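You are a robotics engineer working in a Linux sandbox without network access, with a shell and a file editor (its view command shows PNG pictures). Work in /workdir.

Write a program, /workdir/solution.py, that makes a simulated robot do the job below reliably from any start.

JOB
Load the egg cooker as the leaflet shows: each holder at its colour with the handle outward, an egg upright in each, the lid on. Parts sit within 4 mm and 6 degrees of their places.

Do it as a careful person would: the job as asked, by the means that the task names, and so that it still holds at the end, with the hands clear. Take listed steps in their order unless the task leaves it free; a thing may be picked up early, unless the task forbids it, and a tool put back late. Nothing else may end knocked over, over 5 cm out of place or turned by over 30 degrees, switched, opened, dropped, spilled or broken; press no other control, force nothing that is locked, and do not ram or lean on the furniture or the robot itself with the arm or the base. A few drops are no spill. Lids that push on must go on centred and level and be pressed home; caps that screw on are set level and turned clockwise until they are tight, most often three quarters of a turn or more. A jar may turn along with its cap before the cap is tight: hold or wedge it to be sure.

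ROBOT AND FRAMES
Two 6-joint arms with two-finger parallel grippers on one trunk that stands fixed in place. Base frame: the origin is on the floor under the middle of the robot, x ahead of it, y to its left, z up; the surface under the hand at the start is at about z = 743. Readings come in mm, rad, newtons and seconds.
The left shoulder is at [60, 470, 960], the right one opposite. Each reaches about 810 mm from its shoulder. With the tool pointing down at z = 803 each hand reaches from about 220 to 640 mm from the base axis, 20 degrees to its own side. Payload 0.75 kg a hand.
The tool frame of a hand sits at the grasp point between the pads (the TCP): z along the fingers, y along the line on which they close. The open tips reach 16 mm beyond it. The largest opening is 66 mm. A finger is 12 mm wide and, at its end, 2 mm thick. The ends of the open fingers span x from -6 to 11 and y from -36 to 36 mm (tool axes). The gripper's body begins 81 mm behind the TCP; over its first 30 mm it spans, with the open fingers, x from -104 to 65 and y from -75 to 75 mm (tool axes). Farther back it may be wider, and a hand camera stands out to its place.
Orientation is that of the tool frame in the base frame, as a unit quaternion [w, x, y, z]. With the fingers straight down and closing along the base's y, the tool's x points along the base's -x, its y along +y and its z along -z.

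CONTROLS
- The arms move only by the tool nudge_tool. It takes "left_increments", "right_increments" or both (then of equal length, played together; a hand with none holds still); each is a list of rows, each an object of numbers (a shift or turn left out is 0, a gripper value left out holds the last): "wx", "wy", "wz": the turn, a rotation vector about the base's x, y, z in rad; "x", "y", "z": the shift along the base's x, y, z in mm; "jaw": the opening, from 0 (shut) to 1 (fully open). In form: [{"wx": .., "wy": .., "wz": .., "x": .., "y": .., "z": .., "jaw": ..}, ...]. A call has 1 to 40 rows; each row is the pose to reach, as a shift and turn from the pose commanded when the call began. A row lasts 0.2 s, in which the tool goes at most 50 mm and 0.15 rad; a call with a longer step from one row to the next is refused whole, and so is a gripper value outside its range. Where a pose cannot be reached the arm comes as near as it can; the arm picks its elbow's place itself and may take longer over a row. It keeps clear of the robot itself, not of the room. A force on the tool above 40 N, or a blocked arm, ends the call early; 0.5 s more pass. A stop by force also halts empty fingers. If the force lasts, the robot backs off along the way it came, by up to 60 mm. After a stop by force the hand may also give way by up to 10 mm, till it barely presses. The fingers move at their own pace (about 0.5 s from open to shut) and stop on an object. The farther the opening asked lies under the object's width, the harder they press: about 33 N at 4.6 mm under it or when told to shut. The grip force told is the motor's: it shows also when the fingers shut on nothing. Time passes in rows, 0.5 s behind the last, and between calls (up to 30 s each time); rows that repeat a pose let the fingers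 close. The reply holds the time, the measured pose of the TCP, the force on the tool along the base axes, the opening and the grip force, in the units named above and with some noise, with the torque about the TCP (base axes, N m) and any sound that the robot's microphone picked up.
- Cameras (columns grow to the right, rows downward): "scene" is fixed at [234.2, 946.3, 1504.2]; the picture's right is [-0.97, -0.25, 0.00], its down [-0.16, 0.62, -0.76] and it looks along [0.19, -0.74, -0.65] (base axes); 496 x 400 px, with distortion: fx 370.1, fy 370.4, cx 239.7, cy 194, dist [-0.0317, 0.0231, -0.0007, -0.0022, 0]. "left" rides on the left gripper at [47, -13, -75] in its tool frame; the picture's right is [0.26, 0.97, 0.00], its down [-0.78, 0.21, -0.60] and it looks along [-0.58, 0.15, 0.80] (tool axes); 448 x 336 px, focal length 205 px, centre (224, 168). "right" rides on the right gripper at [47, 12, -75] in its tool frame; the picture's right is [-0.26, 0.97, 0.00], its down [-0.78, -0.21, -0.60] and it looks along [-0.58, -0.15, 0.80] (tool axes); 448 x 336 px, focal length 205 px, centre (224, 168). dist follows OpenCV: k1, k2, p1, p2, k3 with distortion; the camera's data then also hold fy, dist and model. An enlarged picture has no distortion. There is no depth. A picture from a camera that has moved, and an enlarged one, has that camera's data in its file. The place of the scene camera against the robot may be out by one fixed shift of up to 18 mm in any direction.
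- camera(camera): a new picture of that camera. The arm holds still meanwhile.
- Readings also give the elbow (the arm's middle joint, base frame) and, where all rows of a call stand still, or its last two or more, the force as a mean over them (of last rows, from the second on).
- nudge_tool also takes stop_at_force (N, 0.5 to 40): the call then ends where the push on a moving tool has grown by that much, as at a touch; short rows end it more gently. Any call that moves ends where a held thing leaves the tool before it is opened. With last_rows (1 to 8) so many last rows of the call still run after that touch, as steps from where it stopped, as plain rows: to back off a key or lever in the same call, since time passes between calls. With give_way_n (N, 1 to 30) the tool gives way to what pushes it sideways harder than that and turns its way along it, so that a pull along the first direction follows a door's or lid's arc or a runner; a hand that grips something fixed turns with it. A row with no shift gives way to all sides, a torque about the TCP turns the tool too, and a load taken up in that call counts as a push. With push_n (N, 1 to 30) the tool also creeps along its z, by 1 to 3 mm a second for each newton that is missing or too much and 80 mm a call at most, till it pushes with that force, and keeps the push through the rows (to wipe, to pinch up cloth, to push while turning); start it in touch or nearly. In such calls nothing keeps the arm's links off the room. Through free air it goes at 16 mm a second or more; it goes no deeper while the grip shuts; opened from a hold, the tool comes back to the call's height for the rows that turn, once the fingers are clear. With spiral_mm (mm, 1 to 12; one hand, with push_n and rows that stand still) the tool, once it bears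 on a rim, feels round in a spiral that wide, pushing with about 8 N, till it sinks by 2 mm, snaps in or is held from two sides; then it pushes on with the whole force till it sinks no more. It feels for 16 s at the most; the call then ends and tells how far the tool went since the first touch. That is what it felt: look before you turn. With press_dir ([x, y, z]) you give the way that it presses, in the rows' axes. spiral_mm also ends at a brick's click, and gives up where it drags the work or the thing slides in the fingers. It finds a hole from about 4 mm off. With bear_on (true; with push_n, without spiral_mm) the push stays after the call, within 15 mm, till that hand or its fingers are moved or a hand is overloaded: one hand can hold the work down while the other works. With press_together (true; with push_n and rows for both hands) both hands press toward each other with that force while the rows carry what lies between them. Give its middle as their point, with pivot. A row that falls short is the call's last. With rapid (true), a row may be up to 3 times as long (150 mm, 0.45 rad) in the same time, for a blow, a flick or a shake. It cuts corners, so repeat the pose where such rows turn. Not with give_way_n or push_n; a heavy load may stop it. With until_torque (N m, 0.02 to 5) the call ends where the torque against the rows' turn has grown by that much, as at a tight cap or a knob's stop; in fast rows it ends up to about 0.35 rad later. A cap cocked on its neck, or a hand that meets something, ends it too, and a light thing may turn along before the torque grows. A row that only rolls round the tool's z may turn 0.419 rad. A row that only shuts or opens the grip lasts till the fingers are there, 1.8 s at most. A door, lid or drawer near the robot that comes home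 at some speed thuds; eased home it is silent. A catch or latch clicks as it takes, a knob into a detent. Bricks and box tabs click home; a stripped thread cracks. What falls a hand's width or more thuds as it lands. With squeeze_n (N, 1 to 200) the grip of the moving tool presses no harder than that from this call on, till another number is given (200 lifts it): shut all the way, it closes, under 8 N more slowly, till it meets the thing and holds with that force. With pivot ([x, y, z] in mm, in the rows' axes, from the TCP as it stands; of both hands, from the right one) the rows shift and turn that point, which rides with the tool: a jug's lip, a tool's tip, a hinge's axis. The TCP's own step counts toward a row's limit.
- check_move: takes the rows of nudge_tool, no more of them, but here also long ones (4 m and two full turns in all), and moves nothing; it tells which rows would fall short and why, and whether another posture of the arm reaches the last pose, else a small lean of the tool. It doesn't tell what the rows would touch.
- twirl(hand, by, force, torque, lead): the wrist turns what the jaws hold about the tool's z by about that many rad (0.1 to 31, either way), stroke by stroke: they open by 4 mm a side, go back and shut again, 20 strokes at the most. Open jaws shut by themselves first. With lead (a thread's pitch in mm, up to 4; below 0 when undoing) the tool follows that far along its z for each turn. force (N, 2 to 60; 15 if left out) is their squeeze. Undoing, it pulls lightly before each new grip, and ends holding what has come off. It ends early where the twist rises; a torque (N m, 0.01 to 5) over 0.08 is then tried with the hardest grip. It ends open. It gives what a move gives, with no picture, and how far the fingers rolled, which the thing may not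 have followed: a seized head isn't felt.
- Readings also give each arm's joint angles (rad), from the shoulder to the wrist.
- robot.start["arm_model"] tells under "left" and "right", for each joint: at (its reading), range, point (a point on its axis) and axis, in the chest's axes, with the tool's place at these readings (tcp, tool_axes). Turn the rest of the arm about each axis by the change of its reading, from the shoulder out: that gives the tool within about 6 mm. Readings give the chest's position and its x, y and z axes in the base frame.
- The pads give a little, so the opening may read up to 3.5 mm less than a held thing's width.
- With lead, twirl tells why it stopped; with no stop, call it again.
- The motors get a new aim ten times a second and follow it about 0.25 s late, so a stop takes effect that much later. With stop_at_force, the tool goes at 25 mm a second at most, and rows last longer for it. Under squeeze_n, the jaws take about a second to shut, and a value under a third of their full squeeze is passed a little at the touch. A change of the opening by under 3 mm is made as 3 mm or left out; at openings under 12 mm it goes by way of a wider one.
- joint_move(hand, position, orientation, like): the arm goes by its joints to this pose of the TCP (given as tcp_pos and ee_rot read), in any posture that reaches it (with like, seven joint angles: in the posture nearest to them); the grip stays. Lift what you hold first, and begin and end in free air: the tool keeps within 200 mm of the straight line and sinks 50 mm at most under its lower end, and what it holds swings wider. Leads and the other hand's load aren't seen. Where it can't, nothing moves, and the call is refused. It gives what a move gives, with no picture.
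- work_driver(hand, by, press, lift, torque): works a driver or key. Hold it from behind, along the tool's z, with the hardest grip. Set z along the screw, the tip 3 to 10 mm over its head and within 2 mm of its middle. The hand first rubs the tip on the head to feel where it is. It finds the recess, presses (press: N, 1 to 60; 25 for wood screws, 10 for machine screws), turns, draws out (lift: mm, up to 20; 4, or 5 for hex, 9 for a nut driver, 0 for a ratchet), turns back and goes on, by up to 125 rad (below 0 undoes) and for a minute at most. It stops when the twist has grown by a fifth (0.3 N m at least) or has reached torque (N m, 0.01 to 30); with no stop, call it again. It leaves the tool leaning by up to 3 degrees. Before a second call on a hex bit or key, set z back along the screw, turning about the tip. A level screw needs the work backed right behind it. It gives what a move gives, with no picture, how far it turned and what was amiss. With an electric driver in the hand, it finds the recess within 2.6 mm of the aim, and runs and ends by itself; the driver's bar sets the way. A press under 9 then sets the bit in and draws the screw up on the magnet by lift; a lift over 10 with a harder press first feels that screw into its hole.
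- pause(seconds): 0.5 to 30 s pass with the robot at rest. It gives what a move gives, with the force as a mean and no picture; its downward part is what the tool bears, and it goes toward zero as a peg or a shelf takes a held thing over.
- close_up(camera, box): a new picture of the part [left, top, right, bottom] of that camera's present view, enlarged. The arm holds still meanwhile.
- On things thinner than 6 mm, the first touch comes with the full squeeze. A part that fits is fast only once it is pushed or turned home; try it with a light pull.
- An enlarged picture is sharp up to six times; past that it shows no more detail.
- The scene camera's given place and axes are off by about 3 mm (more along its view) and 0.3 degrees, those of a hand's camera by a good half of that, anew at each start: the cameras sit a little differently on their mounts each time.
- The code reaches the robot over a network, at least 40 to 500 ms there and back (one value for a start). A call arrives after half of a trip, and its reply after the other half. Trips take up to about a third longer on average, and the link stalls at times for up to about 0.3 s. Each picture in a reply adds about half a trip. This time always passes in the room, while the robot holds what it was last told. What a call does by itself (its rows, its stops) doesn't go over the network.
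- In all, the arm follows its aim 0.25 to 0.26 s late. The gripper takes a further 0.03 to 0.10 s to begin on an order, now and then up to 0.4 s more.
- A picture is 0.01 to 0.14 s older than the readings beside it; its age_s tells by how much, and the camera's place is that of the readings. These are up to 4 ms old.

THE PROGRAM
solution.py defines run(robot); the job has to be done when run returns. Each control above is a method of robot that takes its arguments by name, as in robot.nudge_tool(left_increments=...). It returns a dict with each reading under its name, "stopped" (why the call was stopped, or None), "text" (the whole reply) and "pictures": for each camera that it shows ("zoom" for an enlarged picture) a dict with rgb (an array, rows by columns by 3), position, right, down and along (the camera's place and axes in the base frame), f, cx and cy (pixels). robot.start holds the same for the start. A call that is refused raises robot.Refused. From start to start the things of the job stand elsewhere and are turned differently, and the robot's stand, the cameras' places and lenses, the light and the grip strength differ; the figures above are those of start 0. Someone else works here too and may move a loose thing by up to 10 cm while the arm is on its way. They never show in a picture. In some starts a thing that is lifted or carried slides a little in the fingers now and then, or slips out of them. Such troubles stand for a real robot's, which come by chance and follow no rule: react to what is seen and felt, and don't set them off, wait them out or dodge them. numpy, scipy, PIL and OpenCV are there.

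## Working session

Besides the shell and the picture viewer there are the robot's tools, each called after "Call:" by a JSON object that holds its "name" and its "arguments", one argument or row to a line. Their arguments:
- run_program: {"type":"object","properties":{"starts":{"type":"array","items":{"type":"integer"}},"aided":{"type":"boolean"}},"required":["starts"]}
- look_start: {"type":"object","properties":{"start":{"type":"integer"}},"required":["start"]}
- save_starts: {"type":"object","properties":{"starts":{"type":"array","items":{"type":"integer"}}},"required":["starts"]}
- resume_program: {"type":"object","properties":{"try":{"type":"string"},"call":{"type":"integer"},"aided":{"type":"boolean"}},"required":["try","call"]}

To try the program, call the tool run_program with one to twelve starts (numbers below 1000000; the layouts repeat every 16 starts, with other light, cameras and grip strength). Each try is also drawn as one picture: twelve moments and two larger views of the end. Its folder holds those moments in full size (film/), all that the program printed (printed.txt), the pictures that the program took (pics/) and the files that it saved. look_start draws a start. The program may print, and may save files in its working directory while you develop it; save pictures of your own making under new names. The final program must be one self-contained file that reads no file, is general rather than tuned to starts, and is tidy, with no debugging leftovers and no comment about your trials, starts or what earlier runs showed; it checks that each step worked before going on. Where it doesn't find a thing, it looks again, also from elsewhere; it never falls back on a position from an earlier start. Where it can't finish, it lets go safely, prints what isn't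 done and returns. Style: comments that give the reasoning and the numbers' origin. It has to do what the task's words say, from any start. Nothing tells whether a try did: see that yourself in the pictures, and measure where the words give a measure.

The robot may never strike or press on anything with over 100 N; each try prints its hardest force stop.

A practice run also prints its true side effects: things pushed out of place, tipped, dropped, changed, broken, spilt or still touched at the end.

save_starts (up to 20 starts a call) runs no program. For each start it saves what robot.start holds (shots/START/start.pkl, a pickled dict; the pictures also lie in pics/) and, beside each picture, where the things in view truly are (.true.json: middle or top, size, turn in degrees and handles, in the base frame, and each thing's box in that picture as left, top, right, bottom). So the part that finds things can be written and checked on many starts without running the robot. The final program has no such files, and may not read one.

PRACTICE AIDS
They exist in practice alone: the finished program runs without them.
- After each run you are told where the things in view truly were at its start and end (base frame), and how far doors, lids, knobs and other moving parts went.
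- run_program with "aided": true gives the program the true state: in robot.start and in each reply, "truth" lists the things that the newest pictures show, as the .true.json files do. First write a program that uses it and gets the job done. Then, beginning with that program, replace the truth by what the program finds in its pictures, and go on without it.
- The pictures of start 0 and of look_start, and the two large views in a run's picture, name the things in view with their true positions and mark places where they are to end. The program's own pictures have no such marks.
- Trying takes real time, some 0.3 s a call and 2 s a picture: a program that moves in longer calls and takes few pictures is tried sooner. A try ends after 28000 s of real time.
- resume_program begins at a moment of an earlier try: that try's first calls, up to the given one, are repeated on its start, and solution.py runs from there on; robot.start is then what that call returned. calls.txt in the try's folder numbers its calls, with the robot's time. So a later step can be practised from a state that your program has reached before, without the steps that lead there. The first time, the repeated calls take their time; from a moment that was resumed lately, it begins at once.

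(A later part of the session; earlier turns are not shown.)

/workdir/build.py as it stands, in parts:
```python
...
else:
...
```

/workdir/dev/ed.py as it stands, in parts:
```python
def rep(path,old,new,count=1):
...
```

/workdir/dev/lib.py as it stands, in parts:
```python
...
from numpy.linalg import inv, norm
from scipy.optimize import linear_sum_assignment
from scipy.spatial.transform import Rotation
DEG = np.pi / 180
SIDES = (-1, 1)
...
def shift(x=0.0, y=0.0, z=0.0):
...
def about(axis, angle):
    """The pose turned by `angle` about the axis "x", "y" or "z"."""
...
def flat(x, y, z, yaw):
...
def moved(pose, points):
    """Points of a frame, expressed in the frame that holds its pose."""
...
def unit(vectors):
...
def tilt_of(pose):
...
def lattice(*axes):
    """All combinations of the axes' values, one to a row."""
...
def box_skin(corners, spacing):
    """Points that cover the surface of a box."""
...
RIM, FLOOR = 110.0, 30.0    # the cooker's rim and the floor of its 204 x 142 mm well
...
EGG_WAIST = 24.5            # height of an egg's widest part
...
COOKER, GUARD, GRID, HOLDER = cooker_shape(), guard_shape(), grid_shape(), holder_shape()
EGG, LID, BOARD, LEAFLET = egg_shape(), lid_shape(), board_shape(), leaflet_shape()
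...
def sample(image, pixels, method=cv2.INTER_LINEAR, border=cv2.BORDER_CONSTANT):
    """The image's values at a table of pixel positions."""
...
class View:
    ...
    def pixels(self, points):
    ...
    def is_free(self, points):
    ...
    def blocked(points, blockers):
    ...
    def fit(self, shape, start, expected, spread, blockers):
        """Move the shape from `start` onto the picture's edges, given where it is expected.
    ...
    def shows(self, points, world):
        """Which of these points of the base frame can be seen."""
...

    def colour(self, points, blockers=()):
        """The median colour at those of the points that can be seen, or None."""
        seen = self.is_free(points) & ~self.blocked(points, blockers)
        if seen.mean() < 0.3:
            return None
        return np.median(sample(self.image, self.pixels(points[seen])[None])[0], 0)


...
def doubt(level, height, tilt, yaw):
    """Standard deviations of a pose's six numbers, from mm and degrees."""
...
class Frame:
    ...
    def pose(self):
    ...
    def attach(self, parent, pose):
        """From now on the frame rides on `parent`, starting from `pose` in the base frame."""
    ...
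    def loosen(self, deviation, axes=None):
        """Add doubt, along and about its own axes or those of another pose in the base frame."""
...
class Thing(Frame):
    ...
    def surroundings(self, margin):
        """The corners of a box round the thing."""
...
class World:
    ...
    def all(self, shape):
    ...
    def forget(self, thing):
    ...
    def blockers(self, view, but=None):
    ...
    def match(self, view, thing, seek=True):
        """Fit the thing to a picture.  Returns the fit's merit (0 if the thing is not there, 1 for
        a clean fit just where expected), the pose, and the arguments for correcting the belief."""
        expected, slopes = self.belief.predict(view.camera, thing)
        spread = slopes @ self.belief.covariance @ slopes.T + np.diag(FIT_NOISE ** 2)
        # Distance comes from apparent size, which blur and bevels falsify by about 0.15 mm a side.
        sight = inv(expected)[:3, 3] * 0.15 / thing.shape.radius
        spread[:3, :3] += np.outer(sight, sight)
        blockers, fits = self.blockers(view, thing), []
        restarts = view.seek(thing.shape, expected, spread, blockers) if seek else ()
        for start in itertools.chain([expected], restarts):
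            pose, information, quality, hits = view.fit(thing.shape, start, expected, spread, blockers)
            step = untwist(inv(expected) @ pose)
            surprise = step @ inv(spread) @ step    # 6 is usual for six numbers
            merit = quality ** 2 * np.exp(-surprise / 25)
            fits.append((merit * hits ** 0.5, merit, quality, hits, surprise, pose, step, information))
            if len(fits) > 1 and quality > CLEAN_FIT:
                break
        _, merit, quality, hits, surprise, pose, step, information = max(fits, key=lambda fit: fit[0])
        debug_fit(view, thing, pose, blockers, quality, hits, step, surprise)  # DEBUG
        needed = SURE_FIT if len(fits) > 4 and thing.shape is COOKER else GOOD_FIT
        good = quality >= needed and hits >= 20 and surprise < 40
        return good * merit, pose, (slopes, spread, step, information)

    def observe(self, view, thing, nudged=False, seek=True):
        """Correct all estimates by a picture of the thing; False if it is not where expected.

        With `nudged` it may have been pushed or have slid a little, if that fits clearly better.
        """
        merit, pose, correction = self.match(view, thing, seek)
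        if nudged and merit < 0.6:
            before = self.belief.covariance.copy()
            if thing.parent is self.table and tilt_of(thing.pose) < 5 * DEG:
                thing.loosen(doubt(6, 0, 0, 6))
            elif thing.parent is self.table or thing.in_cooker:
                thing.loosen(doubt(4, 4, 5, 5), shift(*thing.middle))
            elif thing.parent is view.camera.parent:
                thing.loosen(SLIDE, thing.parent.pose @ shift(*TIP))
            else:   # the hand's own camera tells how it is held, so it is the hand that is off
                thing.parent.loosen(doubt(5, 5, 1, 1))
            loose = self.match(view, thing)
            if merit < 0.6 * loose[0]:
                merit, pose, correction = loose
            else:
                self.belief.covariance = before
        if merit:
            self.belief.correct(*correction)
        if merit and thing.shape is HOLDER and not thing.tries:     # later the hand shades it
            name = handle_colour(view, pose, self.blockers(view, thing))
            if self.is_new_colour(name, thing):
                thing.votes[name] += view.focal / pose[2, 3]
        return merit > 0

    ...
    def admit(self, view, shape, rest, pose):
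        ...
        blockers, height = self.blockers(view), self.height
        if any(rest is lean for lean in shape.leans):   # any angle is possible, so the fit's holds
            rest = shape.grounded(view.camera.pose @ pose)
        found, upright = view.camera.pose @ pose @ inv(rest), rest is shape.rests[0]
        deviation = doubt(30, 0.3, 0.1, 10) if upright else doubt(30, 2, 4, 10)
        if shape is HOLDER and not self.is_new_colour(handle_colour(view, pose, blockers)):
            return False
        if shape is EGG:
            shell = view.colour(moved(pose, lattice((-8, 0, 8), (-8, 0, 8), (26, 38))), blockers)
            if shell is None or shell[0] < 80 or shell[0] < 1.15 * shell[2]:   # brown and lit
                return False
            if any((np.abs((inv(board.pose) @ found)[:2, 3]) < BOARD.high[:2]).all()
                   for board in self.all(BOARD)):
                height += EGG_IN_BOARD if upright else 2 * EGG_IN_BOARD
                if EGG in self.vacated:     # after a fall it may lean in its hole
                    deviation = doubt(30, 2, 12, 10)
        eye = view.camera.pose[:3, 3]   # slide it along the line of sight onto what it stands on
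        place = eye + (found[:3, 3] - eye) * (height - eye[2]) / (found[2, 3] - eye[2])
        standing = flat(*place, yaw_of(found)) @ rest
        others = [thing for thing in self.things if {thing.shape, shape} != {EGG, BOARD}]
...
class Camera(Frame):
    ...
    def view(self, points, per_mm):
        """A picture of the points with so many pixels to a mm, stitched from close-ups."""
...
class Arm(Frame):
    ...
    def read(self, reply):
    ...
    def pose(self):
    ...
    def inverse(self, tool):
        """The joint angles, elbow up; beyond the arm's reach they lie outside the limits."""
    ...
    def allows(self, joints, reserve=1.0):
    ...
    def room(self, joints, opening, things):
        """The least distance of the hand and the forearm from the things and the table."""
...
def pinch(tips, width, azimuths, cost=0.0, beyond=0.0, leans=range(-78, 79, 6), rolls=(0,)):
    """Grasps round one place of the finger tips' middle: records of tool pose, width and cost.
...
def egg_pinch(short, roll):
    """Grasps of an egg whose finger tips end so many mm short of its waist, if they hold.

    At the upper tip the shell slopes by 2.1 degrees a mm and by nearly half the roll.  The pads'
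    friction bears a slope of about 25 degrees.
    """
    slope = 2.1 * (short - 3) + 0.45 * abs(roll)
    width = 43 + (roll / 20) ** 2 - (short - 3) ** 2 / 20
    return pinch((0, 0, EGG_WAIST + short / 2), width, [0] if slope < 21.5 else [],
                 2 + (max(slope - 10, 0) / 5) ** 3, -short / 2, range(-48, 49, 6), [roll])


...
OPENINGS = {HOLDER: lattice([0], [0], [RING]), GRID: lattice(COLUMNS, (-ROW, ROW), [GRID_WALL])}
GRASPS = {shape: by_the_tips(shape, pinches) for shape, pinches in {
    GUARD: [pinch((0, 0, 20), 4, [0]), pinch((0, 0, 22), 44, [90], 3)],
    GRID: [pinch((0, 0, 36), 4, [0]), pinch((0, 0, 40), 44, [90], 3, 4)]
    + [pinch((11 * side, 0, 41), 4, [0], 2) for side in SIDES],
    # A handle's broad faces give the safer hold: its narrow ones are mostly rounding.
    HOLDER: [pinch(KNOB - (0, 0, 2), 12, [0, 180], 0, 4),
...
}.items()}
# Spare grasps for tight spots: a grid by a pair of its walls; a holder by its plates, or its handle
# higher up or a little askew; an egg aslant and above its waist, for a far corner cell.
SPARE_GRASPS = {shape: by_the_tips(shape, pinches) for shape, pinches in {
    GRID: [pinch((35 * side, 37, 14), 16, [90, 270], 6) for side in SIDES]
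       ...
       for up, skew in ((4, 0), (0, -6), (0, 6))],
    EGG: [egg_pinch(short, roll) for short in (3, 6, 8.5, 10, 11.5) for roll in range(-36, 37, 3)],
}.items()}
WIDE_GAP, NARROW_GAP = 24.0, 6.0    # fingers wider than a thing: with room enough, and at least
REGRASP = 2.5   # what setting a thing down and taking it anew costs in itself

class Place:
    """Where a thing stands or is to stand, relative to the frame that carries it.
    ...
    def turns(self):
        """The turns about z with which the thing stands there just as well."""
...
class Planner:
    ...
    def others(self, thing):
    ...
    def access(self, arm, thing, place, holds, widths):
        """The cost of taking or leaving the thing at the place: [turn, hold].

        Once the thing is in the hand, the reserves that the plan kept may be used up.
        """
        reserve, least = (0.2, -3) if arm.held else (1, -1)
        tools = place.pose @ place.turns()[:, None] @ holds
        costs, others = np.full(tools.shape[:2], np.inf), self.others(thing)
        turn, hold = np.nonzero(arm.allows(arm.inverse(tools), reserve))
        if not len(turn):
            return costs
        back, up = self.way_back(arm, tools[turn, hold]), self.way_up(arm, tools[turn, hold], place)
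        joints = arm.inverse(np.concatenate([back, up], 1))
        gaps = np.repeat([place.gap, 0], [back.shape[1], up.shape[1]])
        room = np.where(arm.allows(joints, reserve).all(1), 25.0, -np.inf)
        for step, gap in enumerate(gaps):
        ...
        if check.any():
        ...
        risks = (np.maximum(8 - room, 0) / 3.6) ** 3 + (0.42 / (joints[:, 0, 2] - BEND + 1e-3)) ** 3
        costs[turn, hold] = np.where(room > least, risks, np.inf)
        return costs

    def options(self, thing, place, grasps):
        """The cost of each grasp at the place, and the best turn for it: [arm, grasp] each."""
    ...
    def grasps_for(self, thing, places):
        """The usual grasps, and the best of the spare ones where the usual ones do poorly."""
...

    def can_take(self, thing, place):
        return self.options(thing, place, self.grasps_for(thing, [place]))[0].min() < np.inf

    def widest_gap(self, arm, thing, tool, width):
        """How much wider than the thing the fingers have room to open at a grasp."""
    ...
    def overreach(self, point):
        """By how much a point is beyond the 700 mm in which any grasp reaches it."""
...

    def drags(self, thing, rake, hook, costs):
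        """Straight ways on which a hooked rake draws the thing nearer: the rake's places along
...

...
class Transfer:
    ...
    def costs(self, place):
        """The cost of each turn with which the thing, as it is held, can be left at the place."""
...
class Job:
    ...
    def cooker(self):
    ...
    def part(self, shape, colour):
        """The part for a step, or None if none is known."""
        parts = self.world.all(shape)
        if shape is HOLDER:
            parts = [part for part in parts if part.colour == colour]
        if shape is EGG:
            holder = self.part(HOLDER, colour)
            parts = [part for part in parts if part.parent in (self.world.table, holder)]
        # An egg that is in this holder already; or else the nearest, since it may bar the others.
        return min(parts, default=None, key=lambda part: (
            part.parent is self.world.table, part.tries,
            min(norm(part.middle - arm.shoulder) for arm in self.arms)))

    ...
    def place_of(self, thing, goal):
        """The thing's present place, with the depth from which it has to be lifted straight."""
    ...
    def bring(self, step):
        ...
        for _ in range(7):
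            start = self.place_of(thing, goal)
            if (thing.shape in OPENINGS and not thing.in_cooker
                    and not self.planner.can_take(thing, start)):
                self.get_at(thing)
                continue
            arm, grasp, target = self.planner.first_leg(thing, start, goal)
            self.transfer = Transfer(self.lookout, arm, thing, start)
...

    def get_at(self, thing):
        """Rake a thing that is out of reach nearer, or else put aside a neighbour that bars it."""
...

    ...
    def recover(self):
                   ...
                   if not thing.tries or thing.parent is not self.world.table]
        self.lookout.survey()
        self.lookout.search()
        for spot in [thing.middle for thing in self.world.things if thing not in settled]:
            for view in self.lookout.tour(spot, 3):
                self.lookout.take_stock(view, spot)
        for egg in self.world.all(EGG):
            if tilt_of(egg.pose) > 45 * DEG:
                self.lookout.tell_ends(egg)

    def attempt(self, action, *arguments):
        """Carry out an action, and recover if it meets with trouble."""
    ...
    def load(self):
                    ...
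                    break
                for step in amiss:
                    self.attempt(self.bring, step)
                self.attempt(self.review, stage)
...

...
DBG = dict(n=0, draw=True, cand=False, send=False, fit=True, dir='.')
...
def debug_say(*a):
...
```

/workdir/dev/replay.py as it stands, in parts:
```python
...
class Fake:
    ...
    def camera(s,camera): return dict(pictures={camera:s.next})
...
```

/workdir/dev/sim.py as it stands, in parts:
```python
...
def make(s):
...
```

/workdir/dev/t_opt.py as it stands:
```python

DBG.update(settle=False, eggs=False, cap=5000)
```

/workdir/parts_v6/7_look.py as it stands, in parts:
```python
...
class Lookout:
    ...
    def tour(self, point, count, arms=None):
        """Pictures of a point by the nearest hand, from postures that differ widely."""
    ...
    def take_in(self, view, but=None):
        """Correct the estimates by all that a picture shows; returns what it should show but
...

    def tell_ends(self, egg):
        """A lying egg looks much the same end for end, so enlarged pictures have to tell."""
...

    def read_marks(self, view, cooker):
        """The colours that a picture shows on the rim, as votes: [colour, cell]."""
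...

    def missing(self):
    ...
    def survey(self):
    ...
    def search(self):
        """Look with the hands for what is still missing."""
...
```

View /tmp/top.png

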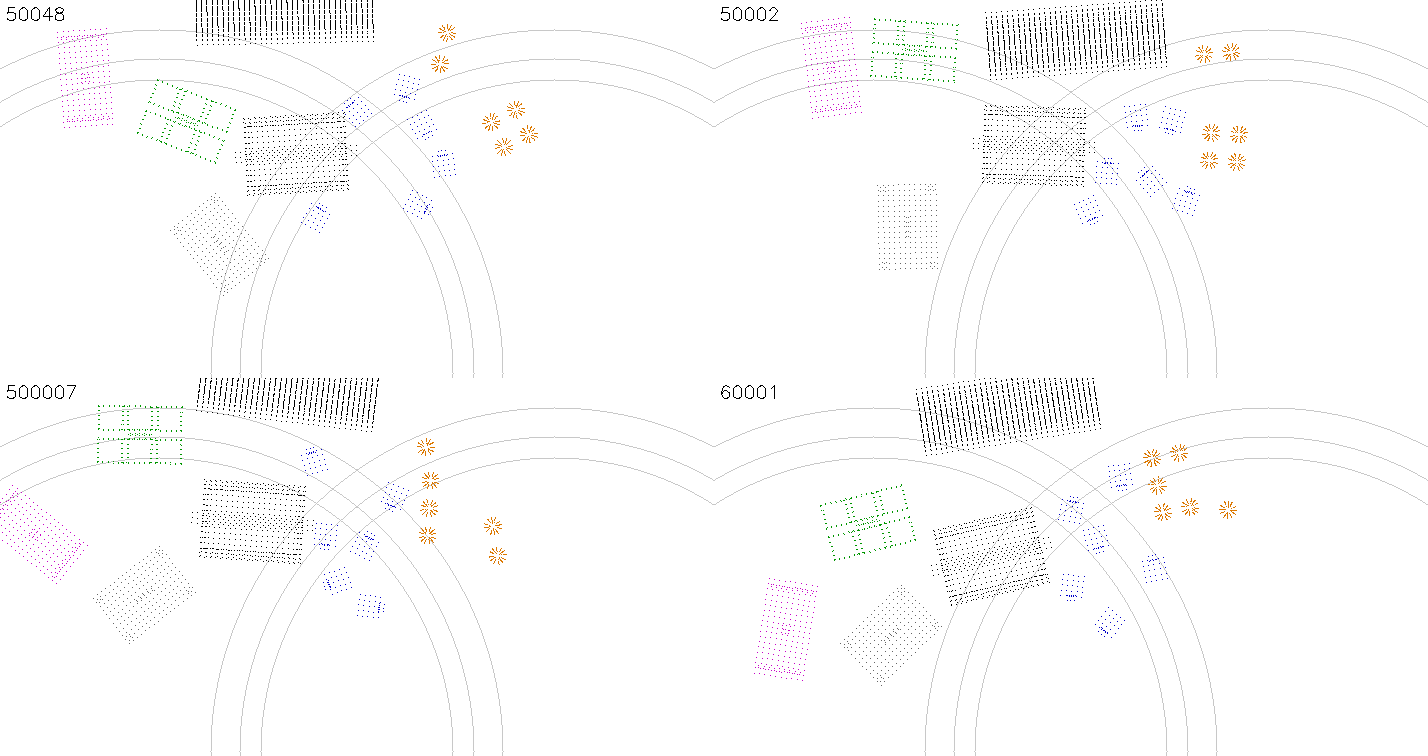

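```bash
cd /workdir && export OMP_NUM_THREADS=1 && cat > dev/reach2.py <<'E'
from sim import *
import lib
job=make(60001);w=job.world;P=job.planner;arm=job.arms[1]
w.things=[t for t in w.things if t.shape in (COOKER,LEAFLET)]
far=np.concatenate([pinch((0,0,EGG_WAIST+up),43,[0],0,b,range(30,90,3)) for up,b in ((0,0),(2,-2),(3,-3))])
for z in (731,743,750):
  w.table.base=shift(z=z)
  for name,shape,gs,h in (('egg',EGG,GRASPS[EGG],0),('eggB',EGG,GRASPS[EGG],6),('far',EGG,far,0),('farB',EGG,far,6),('holder',HOLDER,GRASPS[HOLDER],0),('lid',LID,GRASPS[LID],0),('grid',GRID,GRASPS[GRID],0),('guard',GUARD,GRASPS[GUARD],0)):
    best=None
    for d in range(715,800,3):
        th=Thing(shape,w.table,flat(60+d,-470,z+h,0))
        c,t=P.options(th,Place(shape,w.table,th.local,10*(h>0)),gs)
        if not np.isfinite(c.min()): break
        k=c[1].argmin();tool=th.pose@Place(shape,w.table,th.local).turns()[t[1,k]]@gs['pose'][k]
        best=(d,round(c.min(),1),round(180-tilt_of(tool)/DEG),np.round(arm.inverse(tool)[[1,2,4]],2).tolist())
    print(z,name,best)
print(job.arms[1].robot.start['arm_model']['right'].keys() if hasattr(job.arms[1].robot.start['arm_model']['right'],'keys') else '')
m=job.arms[1].robot.start['arm_model']['right']
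print([j['range'] for j in m['joints']])
E
cd dev && timeout 550 python3 reach2.py
```

```text
731 egg (733, np.float64(1.7), 48, [1.18, 0.81, 0.36])
731 eggB (736, np.float64(1.6), 48, [1.19, 0.78, 0.38])
731 far (736, np.float64(1.2), 51, [1.18, 0.83, 0.38])
731 farB (742, np.float64(2.7), 54, [1.18, 0.83, 0.35])
731 holder (751, np.float64(2.4), 48, [1.18, 0.55, 0.58])
731 lid (730, np.float64(1.2), 54, [1.19, 0.85, 0.33])
731 grid (742, np.float64(2.3), 42, [1.19, 0.66, 0.56])
731 guard (724, np.float64(1.0), 42, [1.19, 0.74, 0.48])
743 egg (739, np.float64(1.7), 48, [1.19, 0.73, 0.38])
743 eggB (742, np.float64(1.9), 49, [1.18, 0.73, 0.38])
743 far (742, np.float64(1.3), 51, [1.18, 0.78, 0.41])
743 farB (748, np.float64(2.8), 54, [1.18, 0.78, 0.38])
743 holder (763, np.float64(2.1), 54, [1.17, 0.59, 0.45])
743 lid (739, np.float64(1.4), 60, [1.19, 0.87, 0.3])
743 grid (757, np.float64(2.4), 48, [1.19, 0.68, 0.44])
743 guard (727, np.float64(1.1), 42, [1.18, 0.71, 0.52])
750 egg (745, np.float64(3.1), 49, [1.19, 0.73, 0.37])
750 eggB (745, np.float64(1.4), 60, [1.19, 0.82, 0.32])
750 far (745, np.float64(1.4), 51, [1.18, 0.75, 0.43])
750 farB (751, np.float64(2.8), 54, [1.18, 0.75, 0.4])
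750 holder (766, np.float64(2.9), 54, [1.18, 0.53, 0.49])
750 lid (742, np.float64(1.4), 60, [1.19, 0.85, 0.31])
750 grid (757, np.float64(2.4), 48, [1.17, 0.68, 0.45])
750 guard (730, np.float64(1.2), 42, [1.18, 0.68, 0.55])
dict_keys(['at', 'range', 'point', 'axis', 'slides', 'tcp', 'tool_axes'])Traceback (most recent call last):
  File "/workdir/dev/reach2.py", line 19, in <module>
    print([j['range'] for j in m['joints']])
                               ~^^^^^^^^^^
KeyError: 'joints'
```

```bash
cd /workdir && python3 -c "
import pickle
s=pickle.load(open('shots/60001/start.pkl','rb'));m=s['arm_model']['right'];print(m['range'],m['slides'])"
```

```text
[[-3.05433, 3.05433], [-1.81514, 1.22173], [0.0, 0.0], [0.03491, 3.10669], [-3.05433, 3.05433], [-1.8326, 2.19911], [-3.05433, 3.05433]] [False, False, False, False, False, False, False]
```

```bash
cd /workdir && for r in 036_start15 036_start18 036_start40000; do echo $r; grep -B1 "found egg \[" runs/$r/log.txt | grep -v "^--" | paste - - | awk '{print}' | sed 's/step=.*s=[0-9]*//' | cut -c1-120 | tail -n +5 | head -12; done; cat dev/replay.py; ls runs/036_start15/pics | wc -l; ls runs/036_start15/*.pkl | tail -2
```

```text
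036_start15
   fit#9 scene egg: q=0.66 hits=42 	[18] found egg [ 537.1 -400.1  774.9] 0
   fit#10 scene egg: q=0.82 hits=40 	[18] found egg [ 469.1 -466.1  774.9] 0
   fit#259 right egg: q=0.66 hits=42 	[1785] found egg [ 434.8 -475.7  776.8] 75
   fit#264 right egg: q=0.72 hits=46 	[1798] found egg [ 446.6 -470.   776.6] 80
   fit#271 right egg: q=0.58 hits=37 	[1898] found egg [ 436.1 -475.6  776.5] 75
   fit#274 right egg: q=0.75 hits=48 	[1904] found egg [ 604.2 -459.   776.9] 96
   fit#277 right egg: q=0.68 hits=34 	[1910] found egg [ 452.7 -389.4  776.6] 76
   fit#284 right egg: q=0.70 hits=39 	[2018] found egg [ 451.9 -447.2  776.1] 75
   fit#289 right egg: q=0.69 hits=44 	[2035] found egg [ 452.9 -434.4  777.2] 94
   fit#364 right egg: q=0.64 hits=41 	[2562] found egg [ 604.9 -463.3  777.4] 87
036_start18
   fit#11 scene egg: q=0.89 hits=57 	[14] found egg [ 579.1 -340.7  782.1] 0
   fit#12 scene egg: q=0.94 hits=60 	[14] found egg [ 513.  -336.1  782.2] 0
   fit#296 right egg: q=0.62 hits=30 	[2106] found egg [ 640.6 -287.9  777.7] 106
   fit#324 right egg: q=0.70 hits=45 	[2395] found egg [ 647.8 -362.7  777.9] 96
   fit#334 right egg: q=0.73 hits=47 	[2533] found egg [ 653.8 -282.5  778.2] 92
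   fit#341 right egg: q=0.64 hits=41 	[2676] found egg [ 656.3 -282.4  778.6] 86
   fit#381 right egg: q=0.58 hits=37 	[3076] found egg [ 482.9 -368.5  777.5] 74
   fit#384 right egg: q=0.72 hits=46 	[3111] found egg [ 495.  -353.7  778.3] 89
036_start40000
   fit#20 right egg: q=0.94 hits=60 	[246] found egg [ 634.3 -404.8  779.3] 0
   fit#21 right egg: q=0.84 hits=27 	[246] found egg [ 847.5 -538.7  773.3] 0
   fit#68 right egg: q=0.92 hits=59 	[473] found egg [ 691.6 -377.5  780.1] 2
import sys,json,glob,os
sys.path.insert(0,'/workdir/dev')
from lib import *
def pic(f):
    d=json.load(open(f[:-4]+'.json'));d['rgb']=cv2.imread(f)[:,:,::-1].copy();return d
class Fake:
    def __init__(s,run):
        n=int(run.split('start')[1])
        s.start=pickle.load(open(f'/workdir/shots/{n}/start.pkl','rb')) if os.path.exists(f'/workdir/shots/{n}') else pickle.load(open(f'{run}/start.pkl','rb'))
        s.files=[f for f in sorted(glob.glob(run+'/pics/*.png'),key=lambda f:int(os.path.basename(f).split('_')[0])) if not os.path.basename(f).startswith('000')]
        s.zooms=[f for f in s.files if 'zoom' in f];s.next=None
    def close_up(s,**k): return dict(pictures=dict(zoom=pic(s.zooms.pop(0))))
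    def camera(s,camera): return dict(pictures={camera:s.next})
def begin(run):
    robot=Fake(run);job=Job(robot)
    for a in job.arms: a.reading=a.parked.copy()
    return robot,job
def look(job,f,opening=66):
    arm=job.arms['right' in os.path.basename(f)];p=pic(f);arm.robot.next=p
    before=arm.reading;E=arm.belief.errors;arm.belief.errors=0*E;arm.reading=arm.inverse(camera_pose(p)@inv(arm.camera.base));arm.opening=opening;arm.belief.errors=E
    arm.tool.fade(0.98*np.exp(-norm(arm.reading-before)),SLACK)
    return arm,arm.look()
if __name__=='__main__':
    DBG.update(draw=False,screen=True,fit=False)
    import lib; lib.debug_say=lambda *a:a[0]=='absent' and print('    ',*a)
    for run in [a for a in sys.argv[1:] if a[0]!='-']:
        DBG.update(fit=False)
        robot,job=begin(run);job.lookout.survey()
        DBG.update(fit='-q' not in sys.argv,all='-a' in sys.argv)
        for f in [f for f in robot.files if 'zoom' not in f][:10]:
            if '-l' in sys.argv: DBG['fit']='left' in f
            arm,v=look(job,f);job.lookout.take_in(v)
        T=json.load(open(f"/workdir/shots/{run.split('start')[1]}/pics/000_scene.true.json"))['things']
        E=np.array([min((x.middle-t['centre'] for x in job.world.things),key=norm) for t in T]);E=E[norm(E,axis=1)<25]
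        print(run,[NAMES[s] for s in job.lookout.missing()],'offset',E.mean(0),'scatter',E.std(0),*[np.r_[a.belief.errors[a.slot]/DEG,a.belief.errors[a.stand.slot][:3]] for a in job.arms]);print('   ',[dict(m) for m in job.lookout.marks.values()], [{k:round(float(v),1) for k,v in t.votes.items()} for t in job.world.all(HOLDER)])
1758
runs/036_start15/job25.pkl
runs/036_start15/job26.pkl
```

```bash
cd /workdir && python3 - <<'E'
import cv2,numpy as np
def crop(f):
    im=cv2.imread(f);m=(im[...,1]>230)&(im[...,0]<70)&(im[...,2]<70);ys,xs=np.nonzero(m);cx,cy=int(np.median(xs)),int(np.median(ys))
    im=cv2.copyMakeBorder(im,130,130,130,130,0);return im[cy:cy+260,cx:cx+260]
fs=[f'runs/036_start15/fit{n}.jpg' for n in (259,264,274,284)]+[f'runs/036_start18/fit{n}.jpg' for n in (324,334,384)]+['runs/036_start40000/fit021.jpg']
ims=[crop(f) for f in fs]
cv2.imwrite('/tmp/a.jpg',np.vstack([np.hstack(ims[:4]),np.hstack(ims[4:])]))
E
```

```text
(no output)
```

View /tmp/a.jpg

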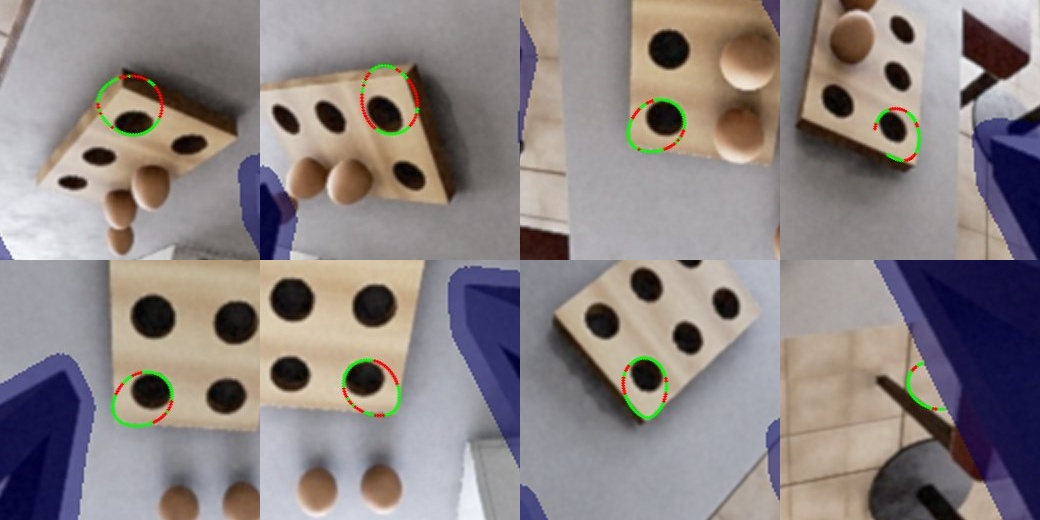

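```bash
cd /workdir && export OMP_NUM_THREADS=1 && cat > /tmp/e1.py <<'E'
import sys; sys.path.insert(0,'/workdir/dev')
from ed import *
# egg grasps
rep('6_plan','''    At the upper tip the shell slopes by 2.1 degrees a mm and by nearly half the roll.  The pads'
    friction bears a slope of about 25 degrees.
''','''    At the upper tip the shell slopes by 2.1 degrees a mm and by nearly half the roll.  The pads'
    friction bears a slope of about 25 degrees, and an egg that slides in them comes nearer to that.
''')
rep('6_plan','''                 2 + (max(slope - 10, 0) / 5) ** 3, -short / 2, range(-48, 49, 6), [roll])''',
'''                 1.5 + (slope / 6) ** 2, -short / 2, range(-48, 61, 6), [roll])''')
rep('6_plan','''        Once the thing is in the hand, the reserves that the plan kept may be used up.
        """
        reserve, least = (0.2, -3) if arm.held else (1, -1)
''','''        A plan uses up the joints' reserve only as a last resort.  Once the thing is in the hand,
        that reserve is free, and so are 2 mm of the models' room.
        """
        overdraft, least = (0, -3) if arm.held else (15, -1)
''')
rep('6_plan','np.nonzero(arm.allows(arm.inverse(tools), reserve))','np.nonzero(arm.allows(arm.inverse(tools), 0.2))')
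rep('6_plan','np.where(arm.allows(joints, reserve).all(1), 25.0, -np.inf)','np.where(arm.allows(joints, 0.2).all(1), 25.0, -np.inf)')
rep('6_plan','''        costs[turn, hold] = np.where(room > least, risks, np.inf)''','''        risks += overdraft * ~arm.allows(joints).all(1)
        costs[turn, hold] = np.where(room > least, risks, np.inf)''')
# loosening
rep('4_belief','''        a clean fit just where expected), the pose, and the arguments for correcting the belief."""''',
'''        a clean fit just where expected), its number of hits, the pose, and the arguments for
        correcting the belief."""''')
rep('4_belief','return good * merit, pose, (slopes','return good * merit, hits, pose, (slopes')
rep('4_belief','''        With `nudged` it may have been pushed or have slid a little, if that fits clearly better.
        """
        merit, pose, correction = self.match(view, thing, seek)
        if nudged and merit < 0.6:''','''        With `nudged` it may have been pushed or have slid a little, if that fits better by more
        than chance explains for so many samples.
        """
        merit, _, pose, correction = self.match(view, thing, seek)
        if nudged and merit < 0.7:''')
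rep('4_belief','''            else:   # the hand's own camera tells how it is held, so it is the hand that is off
                thing.parent.loosen(doubt(5, 5, 1, 1))
            loose = self.match(view, thing)
            if merit < 0.6 * loose[0]:
                merit, pose, correction = loose''','''            else:   # the hand's camera tells how it is held, so the hand is off across this view
                thing.parent.loosen(doubt(5, 0, 0, 0), view.camera.pose)
            loose = self.match(view, thing)
            if merit < loose[0] * (1 - 2.3 / np.sqrt(loose[1] + 1)):
                merit, _, pose, correction = loose''')
# shell colour
rep('3_vision','''    def colour(self, points, blockers=()):
        """The median colour at those of the points that can be seen, or None."""
        seen = self.is_free(points) & ~self.blocked(points, blockers)
        if seen.mean() < 0.3:
            return None
        return np.median(sample(self.image, self.pixels(points[seen])[None])[0], 0)
''','''    def colours(self, points):
        return sample(self.image, self.pixels(points)[None])[0]

    def colour(self, points, blockers=()):
        """The median colour at those of the points that can be seen, or None."""
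        seen = self.is_free(points) & ~self.blocked(points, blockers)
        return np.median(self.colours(points[seen]), 0) if seen.mean() > 0.3 else None


def is_shell(colours):
    """Whether each colour is an egg's brown, under any cast: not metal, paint or a dark hole."""
    red, green, blue = colours.T
    return (red > 45) & (green > 0.5 * red) & (blue > 0.33 * red) & (blue < 0.87 * red)
''')
rep('4_belief','''            shell = view.colour(moved(pose, lattice((-8, 0, 8), (-8, 0, 8), (26, 38))), blockers)
            if shell is None or shell[0] < 80 or shell[0] < 1.15 * shell[2]:   # brown and lit
                return False
''','''            inside = moved(pose, 0.7 * EGG.skin + (0, 0, 9))
            seen = view.is_free(inside) & ~view.blocked(inside, blockers)
            if seen.mean() < 0.3 or is_shell(view.colours(inside[seen])).mean() < 0.85:
                return False
''')
E
python3 /tmp/e1.py && python3 build.py lib && cat > dev/shell1.py <<'E'
from replay import *
from layouts import layout
import lib
rows=[]
for s in sorted(map(int,os.listdir('/workdir/shots'))):
    st=pickle.load(open(f'/workdir/shots/{s}/start.pkl','rb'))
    for cam in ('scene','right'):
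        p=st['pictures'][cam];T=json.load(open(f'/workdir/shots/{s}/pics/000_{cam}.true.json'))['things']
        im=cv2.GaussianBlur(np.float32(p['rgb']),(0,0),0.7)
        for t in T:
            if t['name']!='brown egg': continue
            l,u,r,b=t['box'];
            if min(l,u)<2 or r>im.shape[1]-2 or b>im.shape[0]-2: continue
            g=lattice(np.linspace(-.3,.3,7),np.linspace(-.3,.3,7));g=g[norm(g,axis=1)<=.31]
            c=sample(im,(np.array([(l+r)/2,(u+b)/2])-.5+g*(r-l,b-u))[None])[0]
            m=np.median(c,0);rows.append((s,cam=='scene',is_shell(c).mean(),m[0],m[1]/m[0],m[2]/m[0]))
R=np.array(rows);np.set_printoptions(precision=2)
for k in (0,1):
    r=R[(R[:,1]==k)&(R[:,2]>0.5)];print(k,len(r),(R[:,1]==k).sum());print(np.percentile(r[:,2:],[0,2,10,50,90,98,100],axis=0).T)
E
cd dev && python3 shell1.py
```

```text
Traceback (most recent call last):
  File "/workdir/dev/shell1.py", line 12, in <module>
    l,u,r,b=t['box'];
            ~^^^^^^^
KeyError: 'box'
```

```bash
cd /workdir/dev && export OMP_NUM_THREADS=1 && python3 -c "
import json;print(json.load(open('/workdir/shots/0/pics/000_scene.true.json'))['things'][0])"; sed -i "s/l,u,r,b=t\['box'\];/l,u,r,b=[v for k,v in t.items() if 'box' in k or 'pic' in k][0]/" shell1.py && python3 shell1.py
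```

```text
{'name': 'element guard', 'centre': [271.0, 272.0, 760.0], 'size': [200.0, 138.0, 34.0], 'yaw': 39.0, 'tilt': 0, 'foot_top_z': [743.0, 777.0], 'box': [246, 218, 328, 278]}Traceback (most recent call last):
  File "/workdir/dev/shell1.py", line 12, in <module>
    l,u,r,b=[v for k,v in t.items() if 'box' in k or 'pic' in k][0]
            ~~~~~~~~~~~~~~~~~~~~~~~~~~~~~~~~~~~~~~~~~~~~~~~~~~~~^^^
IndexError: list index out of range
```

```bash
cd /workdir/dev && export OMP_NUM_THREADS=1 && sed -i "s/l,u,r,b=\[v for.*/l,u,r,b=t.get('box',(0,0,0,0))/" shell1.py && python3 shell1.py
```

```text
0 375 401
[[  0.52   0.55   0.69   0.97   1.     1.     1.  ]
 [ 64.38  87.7   98.5  128.9  168.36 201.24 238.25]
 [  0.56   0.57   0.6    0.65   0.71   0.81   0.89]
 [  0.33   0.33   0.36   0.42   0.51   0.65   0.81]]
1 599 607
[[  0.52   0.69   0.86   1.     1.     1.     1.  ]
 [ 46.   106.72 124.08 150.   185.77 203.22 221.67]
 [  0.5    0.6    0.63   0.69   0.77   0.81   0.93]
 [  0.31   0.37   0.4    0.47   0.58   0.67   0.8 ]]
```

```bash
cd /workdir && export OMP_NUM_THREADS=1 && cat > /tmp/e2.py <<'E'
import sys; sys.path.insert(0,'/workdir/dev')
from ed import *
rep('3_vision','(red > 45) & (green > 0.5 * red) & (blue > 0.33 * red) & (blue < 0.87 * red)','(red > 45) & (green > 0.45 * red) & (blue > 0.2 * red) & (blue < 0.83 * red)')
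rep('1_geometry','from scipy.optimize','from scipy.ndimage import uniform_filter\nfrom scipy.optimize')
s=open('/workdir/parts/7_look.py').read()
a=s.index('    def tell_ends');b=s.index('    def read_marks')
s=s[:a]+'''    def tell_axis(self, egg, turns):
        """Find which of these turns about its middle sets a fallen egg's pose right.

        It looks much the same end for end, so enlarged pictures have to tell.
        """
        middle = shift(z=EGG.high[2] / 2)
        turns, spread = middle @ turns @ inv(middle), np.diag(doubt(3, 3, 5, 5) ** 2)
        hits = np.zeros(len(turns))
        for view in self.tour(egg.middle, 4):
            self.take_in(view, egg)
            view = view.camera.view(egg.surroundings(8), 3)
            hits += [view.fit(EGG, pose, pose, spread, self.world.blockers(view, egg))[3]
                     for pose in inv(view.camera.pose) @ egg.pose @ turns]
        debug_say("ends", hits)  # DEBUG
        egg.attach(egg.parent, egg.pose @ turns[hits.argmax()])
        egg.loosen(doubt(4, 4, 8, 8), shift(*egg.middle))
        for view in self.tour(egg.middle, 3):
            self.take_in(view, egg)
            self.world.observe(view.camera.view(egg.surroundings(8), 3), egg)

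    def shell_votes(self, view, points):
        """What a picture tells for or against an unknown egg at each point."""
        seen = moved(inv(view.camera.pose), points)
        known = [blocker for blocker in self.world.blockers(view) if blocker[0] is EGG]
        telling = view.shows(points, self.world) & ~view.blocked(2 * seen, known)   # none behind it
        return telling * np.where(is_shell(view.colours(seen)), 1.0, -2.0)

    def search_cooker(self, cooker):
        """Look for an egg that has fallen into the cooker, where it may lie at any height and
        angle: it fills the space that looks brown from all sides."""
        axes = np.arange(-100, 101, 5), np.arange(-70, 71, 5), np.arange(FLOOR, RIM + 40, 5)
        points, votes = moved(cooker.pose, lattice(*axes)), np.zeros(list(map(len, axes)))
        for view in self.tour(cooker.pose[:3, 3] + (0, 0, RIM), 6):
            self.take_in(view)
            votes += uniform_filter(self.shell_votes(view, points).reshape(votes.shape), 7)
        debug_say("stray", votes.max(), points[votes.argmax()])  # DEBUG
        if votes.max() > 1.2:
            egg = Thing(EGG, cooker, shift(*points[votes.argmax()]) @ shift(z=-EGG.high[2] / 2))
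            self.world.things.append(egg)
            x, y, z = unit(box_skin((-1, -1, -1, 1, 1, 1), 0.5)).T
            self.tell_axis(egg, about("z", np.arctan2(y, x)) @ about("y", np.arccos(z)))

'''+s[b:]
open('/workdir/parts/7_look.py','w').write(s)
rep('9_job','''        self.lookout.survey()
        self.lookout.search()
''','''        self.lookout.survey()
        if EGG in self.lookout.missing() and EGG in self.world.vacated:
            self.lookout.search_cooker(self.cooker)
        self.lookout.search()
''')
rep('9_job','''            if tilt_of(egg.pose) > 45 * DEG:
                self.lookout.tell_ends(egg)''','''            if tilt_of(egg.pose) > 45 * DEG and not egg.in_cooker:
                self.lookout.tell_axis(egg, about("y", np.array([0, np.pi])))''')
rep('9_job','''        parts = self.world.all(shape)
        if shape is HOLDER:
            parts = [part for part in parts if part.colour == colour]
        if shape is EGG:
            holder = self.part(HOLDER, colour)
            parts = [part for part in parts if part.parent in (self.world.table, holder)]
        # An egg that is in this holder already; or else the nearest, since it may bar the others.
        return min(parts, default=None, key=lambda part: (
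            part.parent is self.world.table, part.tries,''','''        # First an egg that is in this holder already, then one astray in the cooker; or else the
        # nearest, since it may bar the others.
        supports = [shape is EGG and self.part(HOLDER, colour), *self.world.all(COOKER),
                    self.world.table]
        parts = [part for part in self.world.all(shape)
                 if part.parent in supports and (shape is not HOLDER or part.colour == colour)]
        return min(parts, default=None, key=lambda part: (
            supports.index(part.parent), part.tries,''')
E
python3 /tmp/e2.py && python3 build.py lib; for r in 036_start15 036_start18; do grep -n -A12 "held thing left" runs/$r/log.txt | grep -v "fit#" | head -8 | cut -c1-130;  grep "saved" runs/$r/log.txt | tail -12 | tr '\n' ' '; done; head -3 runs/036_start15/calls.txt; ls runs/036_start15/pics | sed -n '800,803p'; cat dev/mkresume.py
```

```text
639:      send left t=1754.0 rows=24 tcp=[482.8  71.  967.9] F=[-2.6, 1.6, 0.0] w=19.9 g=0.0 ['stopped in row 17 (left hand): the 
640:[1754] TROUBLE the left arm did not finish its move: stopped in row 17 (left hand): the held thing left the tool; the commande
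641-[1757] forget egg [485.5  70.8 921. ]
642-[1767] search [ 510.  -440.   765.3] ['egg']
644-[1785] found egg [ 434.8 -475.7  776.8] 75
645-[1791] absent egg 0.75 367
646-[1791] absent egg 1.0 329
651-[1791] forget egg [ 436.8 -447.9  769.5]
saved 15 t = 1449.7 saved 16 t = 1518.7 saved 17 t = 1568.6 saved 18 t = 1630.6 saved 19 t = 1702.4 saved 20 t = 2117.2 saved 21 t = 2194.9 saved 22 t = 2269.6 saved 23 t = 2342.4 saved 24 t = 2415.9 saved 25 t = 2476.1 saved 26 t = 2538.5 703:      send left t=2060.3 rows=22 tcp=[561.1 170.4 973.8] F=[-2.0, 1.7, -0.5] w=8.2 g=0.0 ['heard: thud', 'stopped in row 20 (l
704:[2060] TROUBLE the left arm did not finish its move: stopped in row 20 (left hand): the held thing left the tool; the commande
705-[2063] forget egg [563.  174.3 926.8]
706-[2073] search [ 590.  -320.   766.6] ['egg']
708-[2106] found egg [ 640.6 -287.9  777.7] 106
709-[2115] absent egg 1.0 329
712-[2144] absent egg 1.0 329
713-[2169] ends [54. 55.]
saved 13 t = 1715.6 saved 14 t = 1789.7 saved 15 t = 1858.7 saved 16 t = 1924.7 saved 17 t = 2005.9 saved 18 t = 2236.7 saved 19 t = 2315.2 saved 20 t = 2766.2 saved 21 t = 3331.7 saved 22 t = 3408.7 saved 23 t = 3477.4 saved 24 t = 3525.7 1 0.8 s joint_move
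2 1.5 s joint_move
3 6.1 s nudge_tool
1738_right.png
1739_zoom.json
1739_zoom.png
173_left.json
"""mkresume.py run_folder n [body.py] -> solution.py that resumes from jobNN.pkl"""
import os,sys,re,subprocess,zlib,base64
d,n=sys.argv[1],int(sys.argv[2])
t=float(re.findall(rf'saved {n} t = ([\d.]+)',open(d+('/log.txt' if os.path.exists(d+'/log.txt') else '/printed.txt')).read())[-1])
lines=open(d+'/calls.txt').read().split('\n')
for l in lines:
    m=re.findall(r'([\d.]+) s',l)
    if m and abs(float(m[0])-t)<2.5: print(l[:110])
blob=base64.b64encode(zlib.compress(open(f'{d}/job{n:02d}.pkl','rb').read())).decode()
body=open(sys.argv[3]).read() if len(sys.argv)>3 else 'def body(job):\n    job.load()\n'
open('/tmp/res.py','w').write(f'''
import zlib,base64
{body}
def run(robot):
    job=debug_load(zlib.decompress(base64.b64decode("{blob}")),robot)
    try: body(job)
    except (Trouble,RuntimeError) as e: print("Not done:",e)
    job.finish()
''')
subprocess.run(['python3','/workdir/build.py','/workdir/dev/t_opt.py','/tmp/res.py'])
```

```bash
cd /workdir && export OMP_NUM_THREADS=1 && cat > /tmp/e3.py <<'E'
import sys; sys.path.insert(0,'/workdir/dev')
from ed import *
rep('6_plan','''# Spare grasps for tight spots: a grid by a pair of its walls; a holder by its plates, or its handle
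# higher up or a little askew; an egg aslant and above its waist, for a far corner cell.
''','''# Spare grasps for tight spots: a grid by a pair of its walls; a holder by its plates, or its handle
# higher up or a little askew; an egg aslant and above its waist, or from its side if it lies.
''')
rep('6_plan','''for roll in range(-36, 37, 3)],
''','''for roll in range(-36, 37, 3)]
    + [pinch((0, 0, EGG_WAIST + 1), 43, [0], cost, beyond, side * np.arange(66, 115, 8),
             range(-24, 25, 12)) for side in SIDES for cost, beyond in ((0, 1), (2, -4))],
''')
rep('9_job','''            start = self.place_of(thing, goal)
            if (thing.shape in OPENINGS and not thing.in_cooker
                    and not self.planner.can_take(thing, start)):
                self.get_at(thing)
                continue
''','''            if self.planner.needs_raking(thing):
                self.get_at(thing)
                continue
            start = self.place_of(thing, goal)
''')
rep('6_plan','''    def can_take(self, thing, place):
        return self.options(thing, place, self.grasps_for(thing, [place]))[0].min() < np.inf

''','')
rep('6_plan','''    def drags(self''','''    def needs_raking(self, thing):
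        place = Place(thing.shape, thing.parent, thing.local)
        return (thing.shape in OPENINGS and thing.parent is self.world.table
                and self.options(thing, place, self.grasps_for(thing, [place]))[0].min() == np.inf)

    def drags(self''')
rep('9_job','''    def get_at(self''','''    def gather(self):
        """Rake in what is out of reach while there are still holders at hand to do it with."""
        far = [thing for thing in self.world.things if self.planner.overreach(thing.middle) > 0]
        for thing in sorted(far, key=lambda thing: self.planner.overreach(thing.middle)):
            if self.planner.needs_raking(thing):
                self.get_at(thing)

    def get_at(self''')
rep('9_job','''                for step in amiss:
''','''                if stage[-1][0] is HOLDER:
                    self.attempt(self.gather)
                for step in amiss:
''')
E
python3 /tmp/e3.py && python3 build.py lib && cat > /tmp/body.py <<'E'
def body(job):
    for egg in job.world.all(EGG):
        if tilt_of(egg.pose) > 1: job.world.forget(egg)
    job.world.vacated[EGG] = np.array([485, 70, job.world.height])
    job.attempt(job.recover)
    DBG['cap'] = DBG['t'] + 500
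    job.load()
E
python3 dev/mkresume.py runs/036_start15 20 /tmp/body.py
```

```text
2390 lines
1290 2115.0 s nudge_tool
1291 2115.1 s camera
1292 2117.2 s nudge_tool
1293 2117.2 s camera
```

Call:
{"name": "resume_program", "arguments": {
  "try": "036_start15",
  "call": 1293,
  "aided": true
}}

```text
start 15: the program crashed; ended at 2868 s after 426 calls; force stops 0; side effects: none; picture: runs/040_start15/film.png
truly, at the start (base frame, mm): element guard middle [325.0, 354.0, 761.0], turned -129.0 degrees; holder grid middle [659.0, 376.0, 770.0], turned -88.0 degrees; red egg holder middle [609.0, -266.0, 801.0], turned 116.0 degrees; brown egg middle [468.0, -382.0, 778.0], turned -91.0 degrees; yellow egg holder middle [305.0, -33.0, 801.0], turned 113.0 degrees; brown egg middle [466.0, -448.0, 778.0], turned -91.0 degrees; green egg holder middle [637.0, -149.0, 801.0], turned 106.0 degrees; brown egg middle [534.0, -384.0, 778.0], turned -91.0 degrees; blue egg holder middle [348.0, -166.0, 801.0], turned -147.0 degrees; brown egg middle [532.0, -450.0, 778.0], turned -91.0 degrees; white egg holder middle [675.0, -41.0, 801.0], turned 60.0 degrees; brown egg middle [600.0, -385.0, 778.0], turned -91.0 degrees; black egg holder middle [488.0, -146.0, 801.0], turned 84.0 degrees; brown egg middle [711.0, -322.0, 772.0], turned -101.0 degrees; cooker lid middle [536.0, 576.0, 760.0], turned -11.0 degrees; egg board middle [533.0, -417.0, 754.0], turned -91.0 degrees
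truly, at the end (base frame, mm): element guard middle [528.0, 87.0, 791.0], turned 89.0 degrees; holder grid middle [526.0, 88.0, 812.0], turned -91.0 degrees; red egg holder middle [484.0, 158.0, 843.0], turned 90.0 degrees; brown egg middle [566.0, 88.0, 820.0], turned -53.0 degrees; yellow egg holder middle [484.0, 87.0, 843.0], turned 89.0 degrees; brown egg middle [565.0, 16.0, 820.0], turned -58.0 degrees; green egg holder middle [483.0, 17.0, 843.0], turned 90.0 degrees; brown egg middle [273.0, -44.0, 772.0], turned -91.0 degrees; blue egg holder middle [572.0, 156.0, 843.0], turned -91.0 degrees; brown egg middle [567.0, 156.0, 820.0], turned -23.0 degrees; white egg holder middle [571.0, 87.0, 843.0], turned -91.0 degrees; brown egg middle [488.0, 18.0, 820.0], turned -98.0 degrees; black egg holder middle [570.0, 16.0, 843.0], turned -90.0 degrees; brown egg middle [488.0, 87.0, 820.0], turned -117.0 degrees; cooker lid middle [536.0, 576.0, 760.0], turned -11.0 degrees
Not done: time cap of the practice run
Traceback (most recent call last):
  File "solution.py", line 2390, in run
    job.finish()
    ~~~~~~~~~~^^
  File "solution.py", line 2242, in finish
    self.planner.park()
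    ~~~~~~~~~~~~~~~~~^^
  File "solution.py", line 1562, in park
    arm.follow(self.route(arm, arm.parked), 36)
    ~~~~~~~~~~^^^^^^^^^^^^^^^^^^^^^^^^^^^^^^^^^
  File "solution.py", line 1144, in follow
    self.send(part, opening)
    ~~~~~~~~~^^^^^^^^^^^^^^^
  File "solution.py", line 1118, in send
    debug_send(self, commands, opening, options)  # DEBUG
    ~~~~~~~~~~^^^^^^^^^^^^^^^^^^^^^^^^^^^^^^^^^^
  File "solution.py", line 2368, in debug_send
    if r['time'] > DBG.get('cap', 1e9): raise RuntimeError('time cap of the practice run')
                                        ^^^^^^^^^^^^^^^^^^^^^^^^^^^^^^^^^^^^^^^^^^^^^^^^^^
RuntimeError: time cap of the practice run
```

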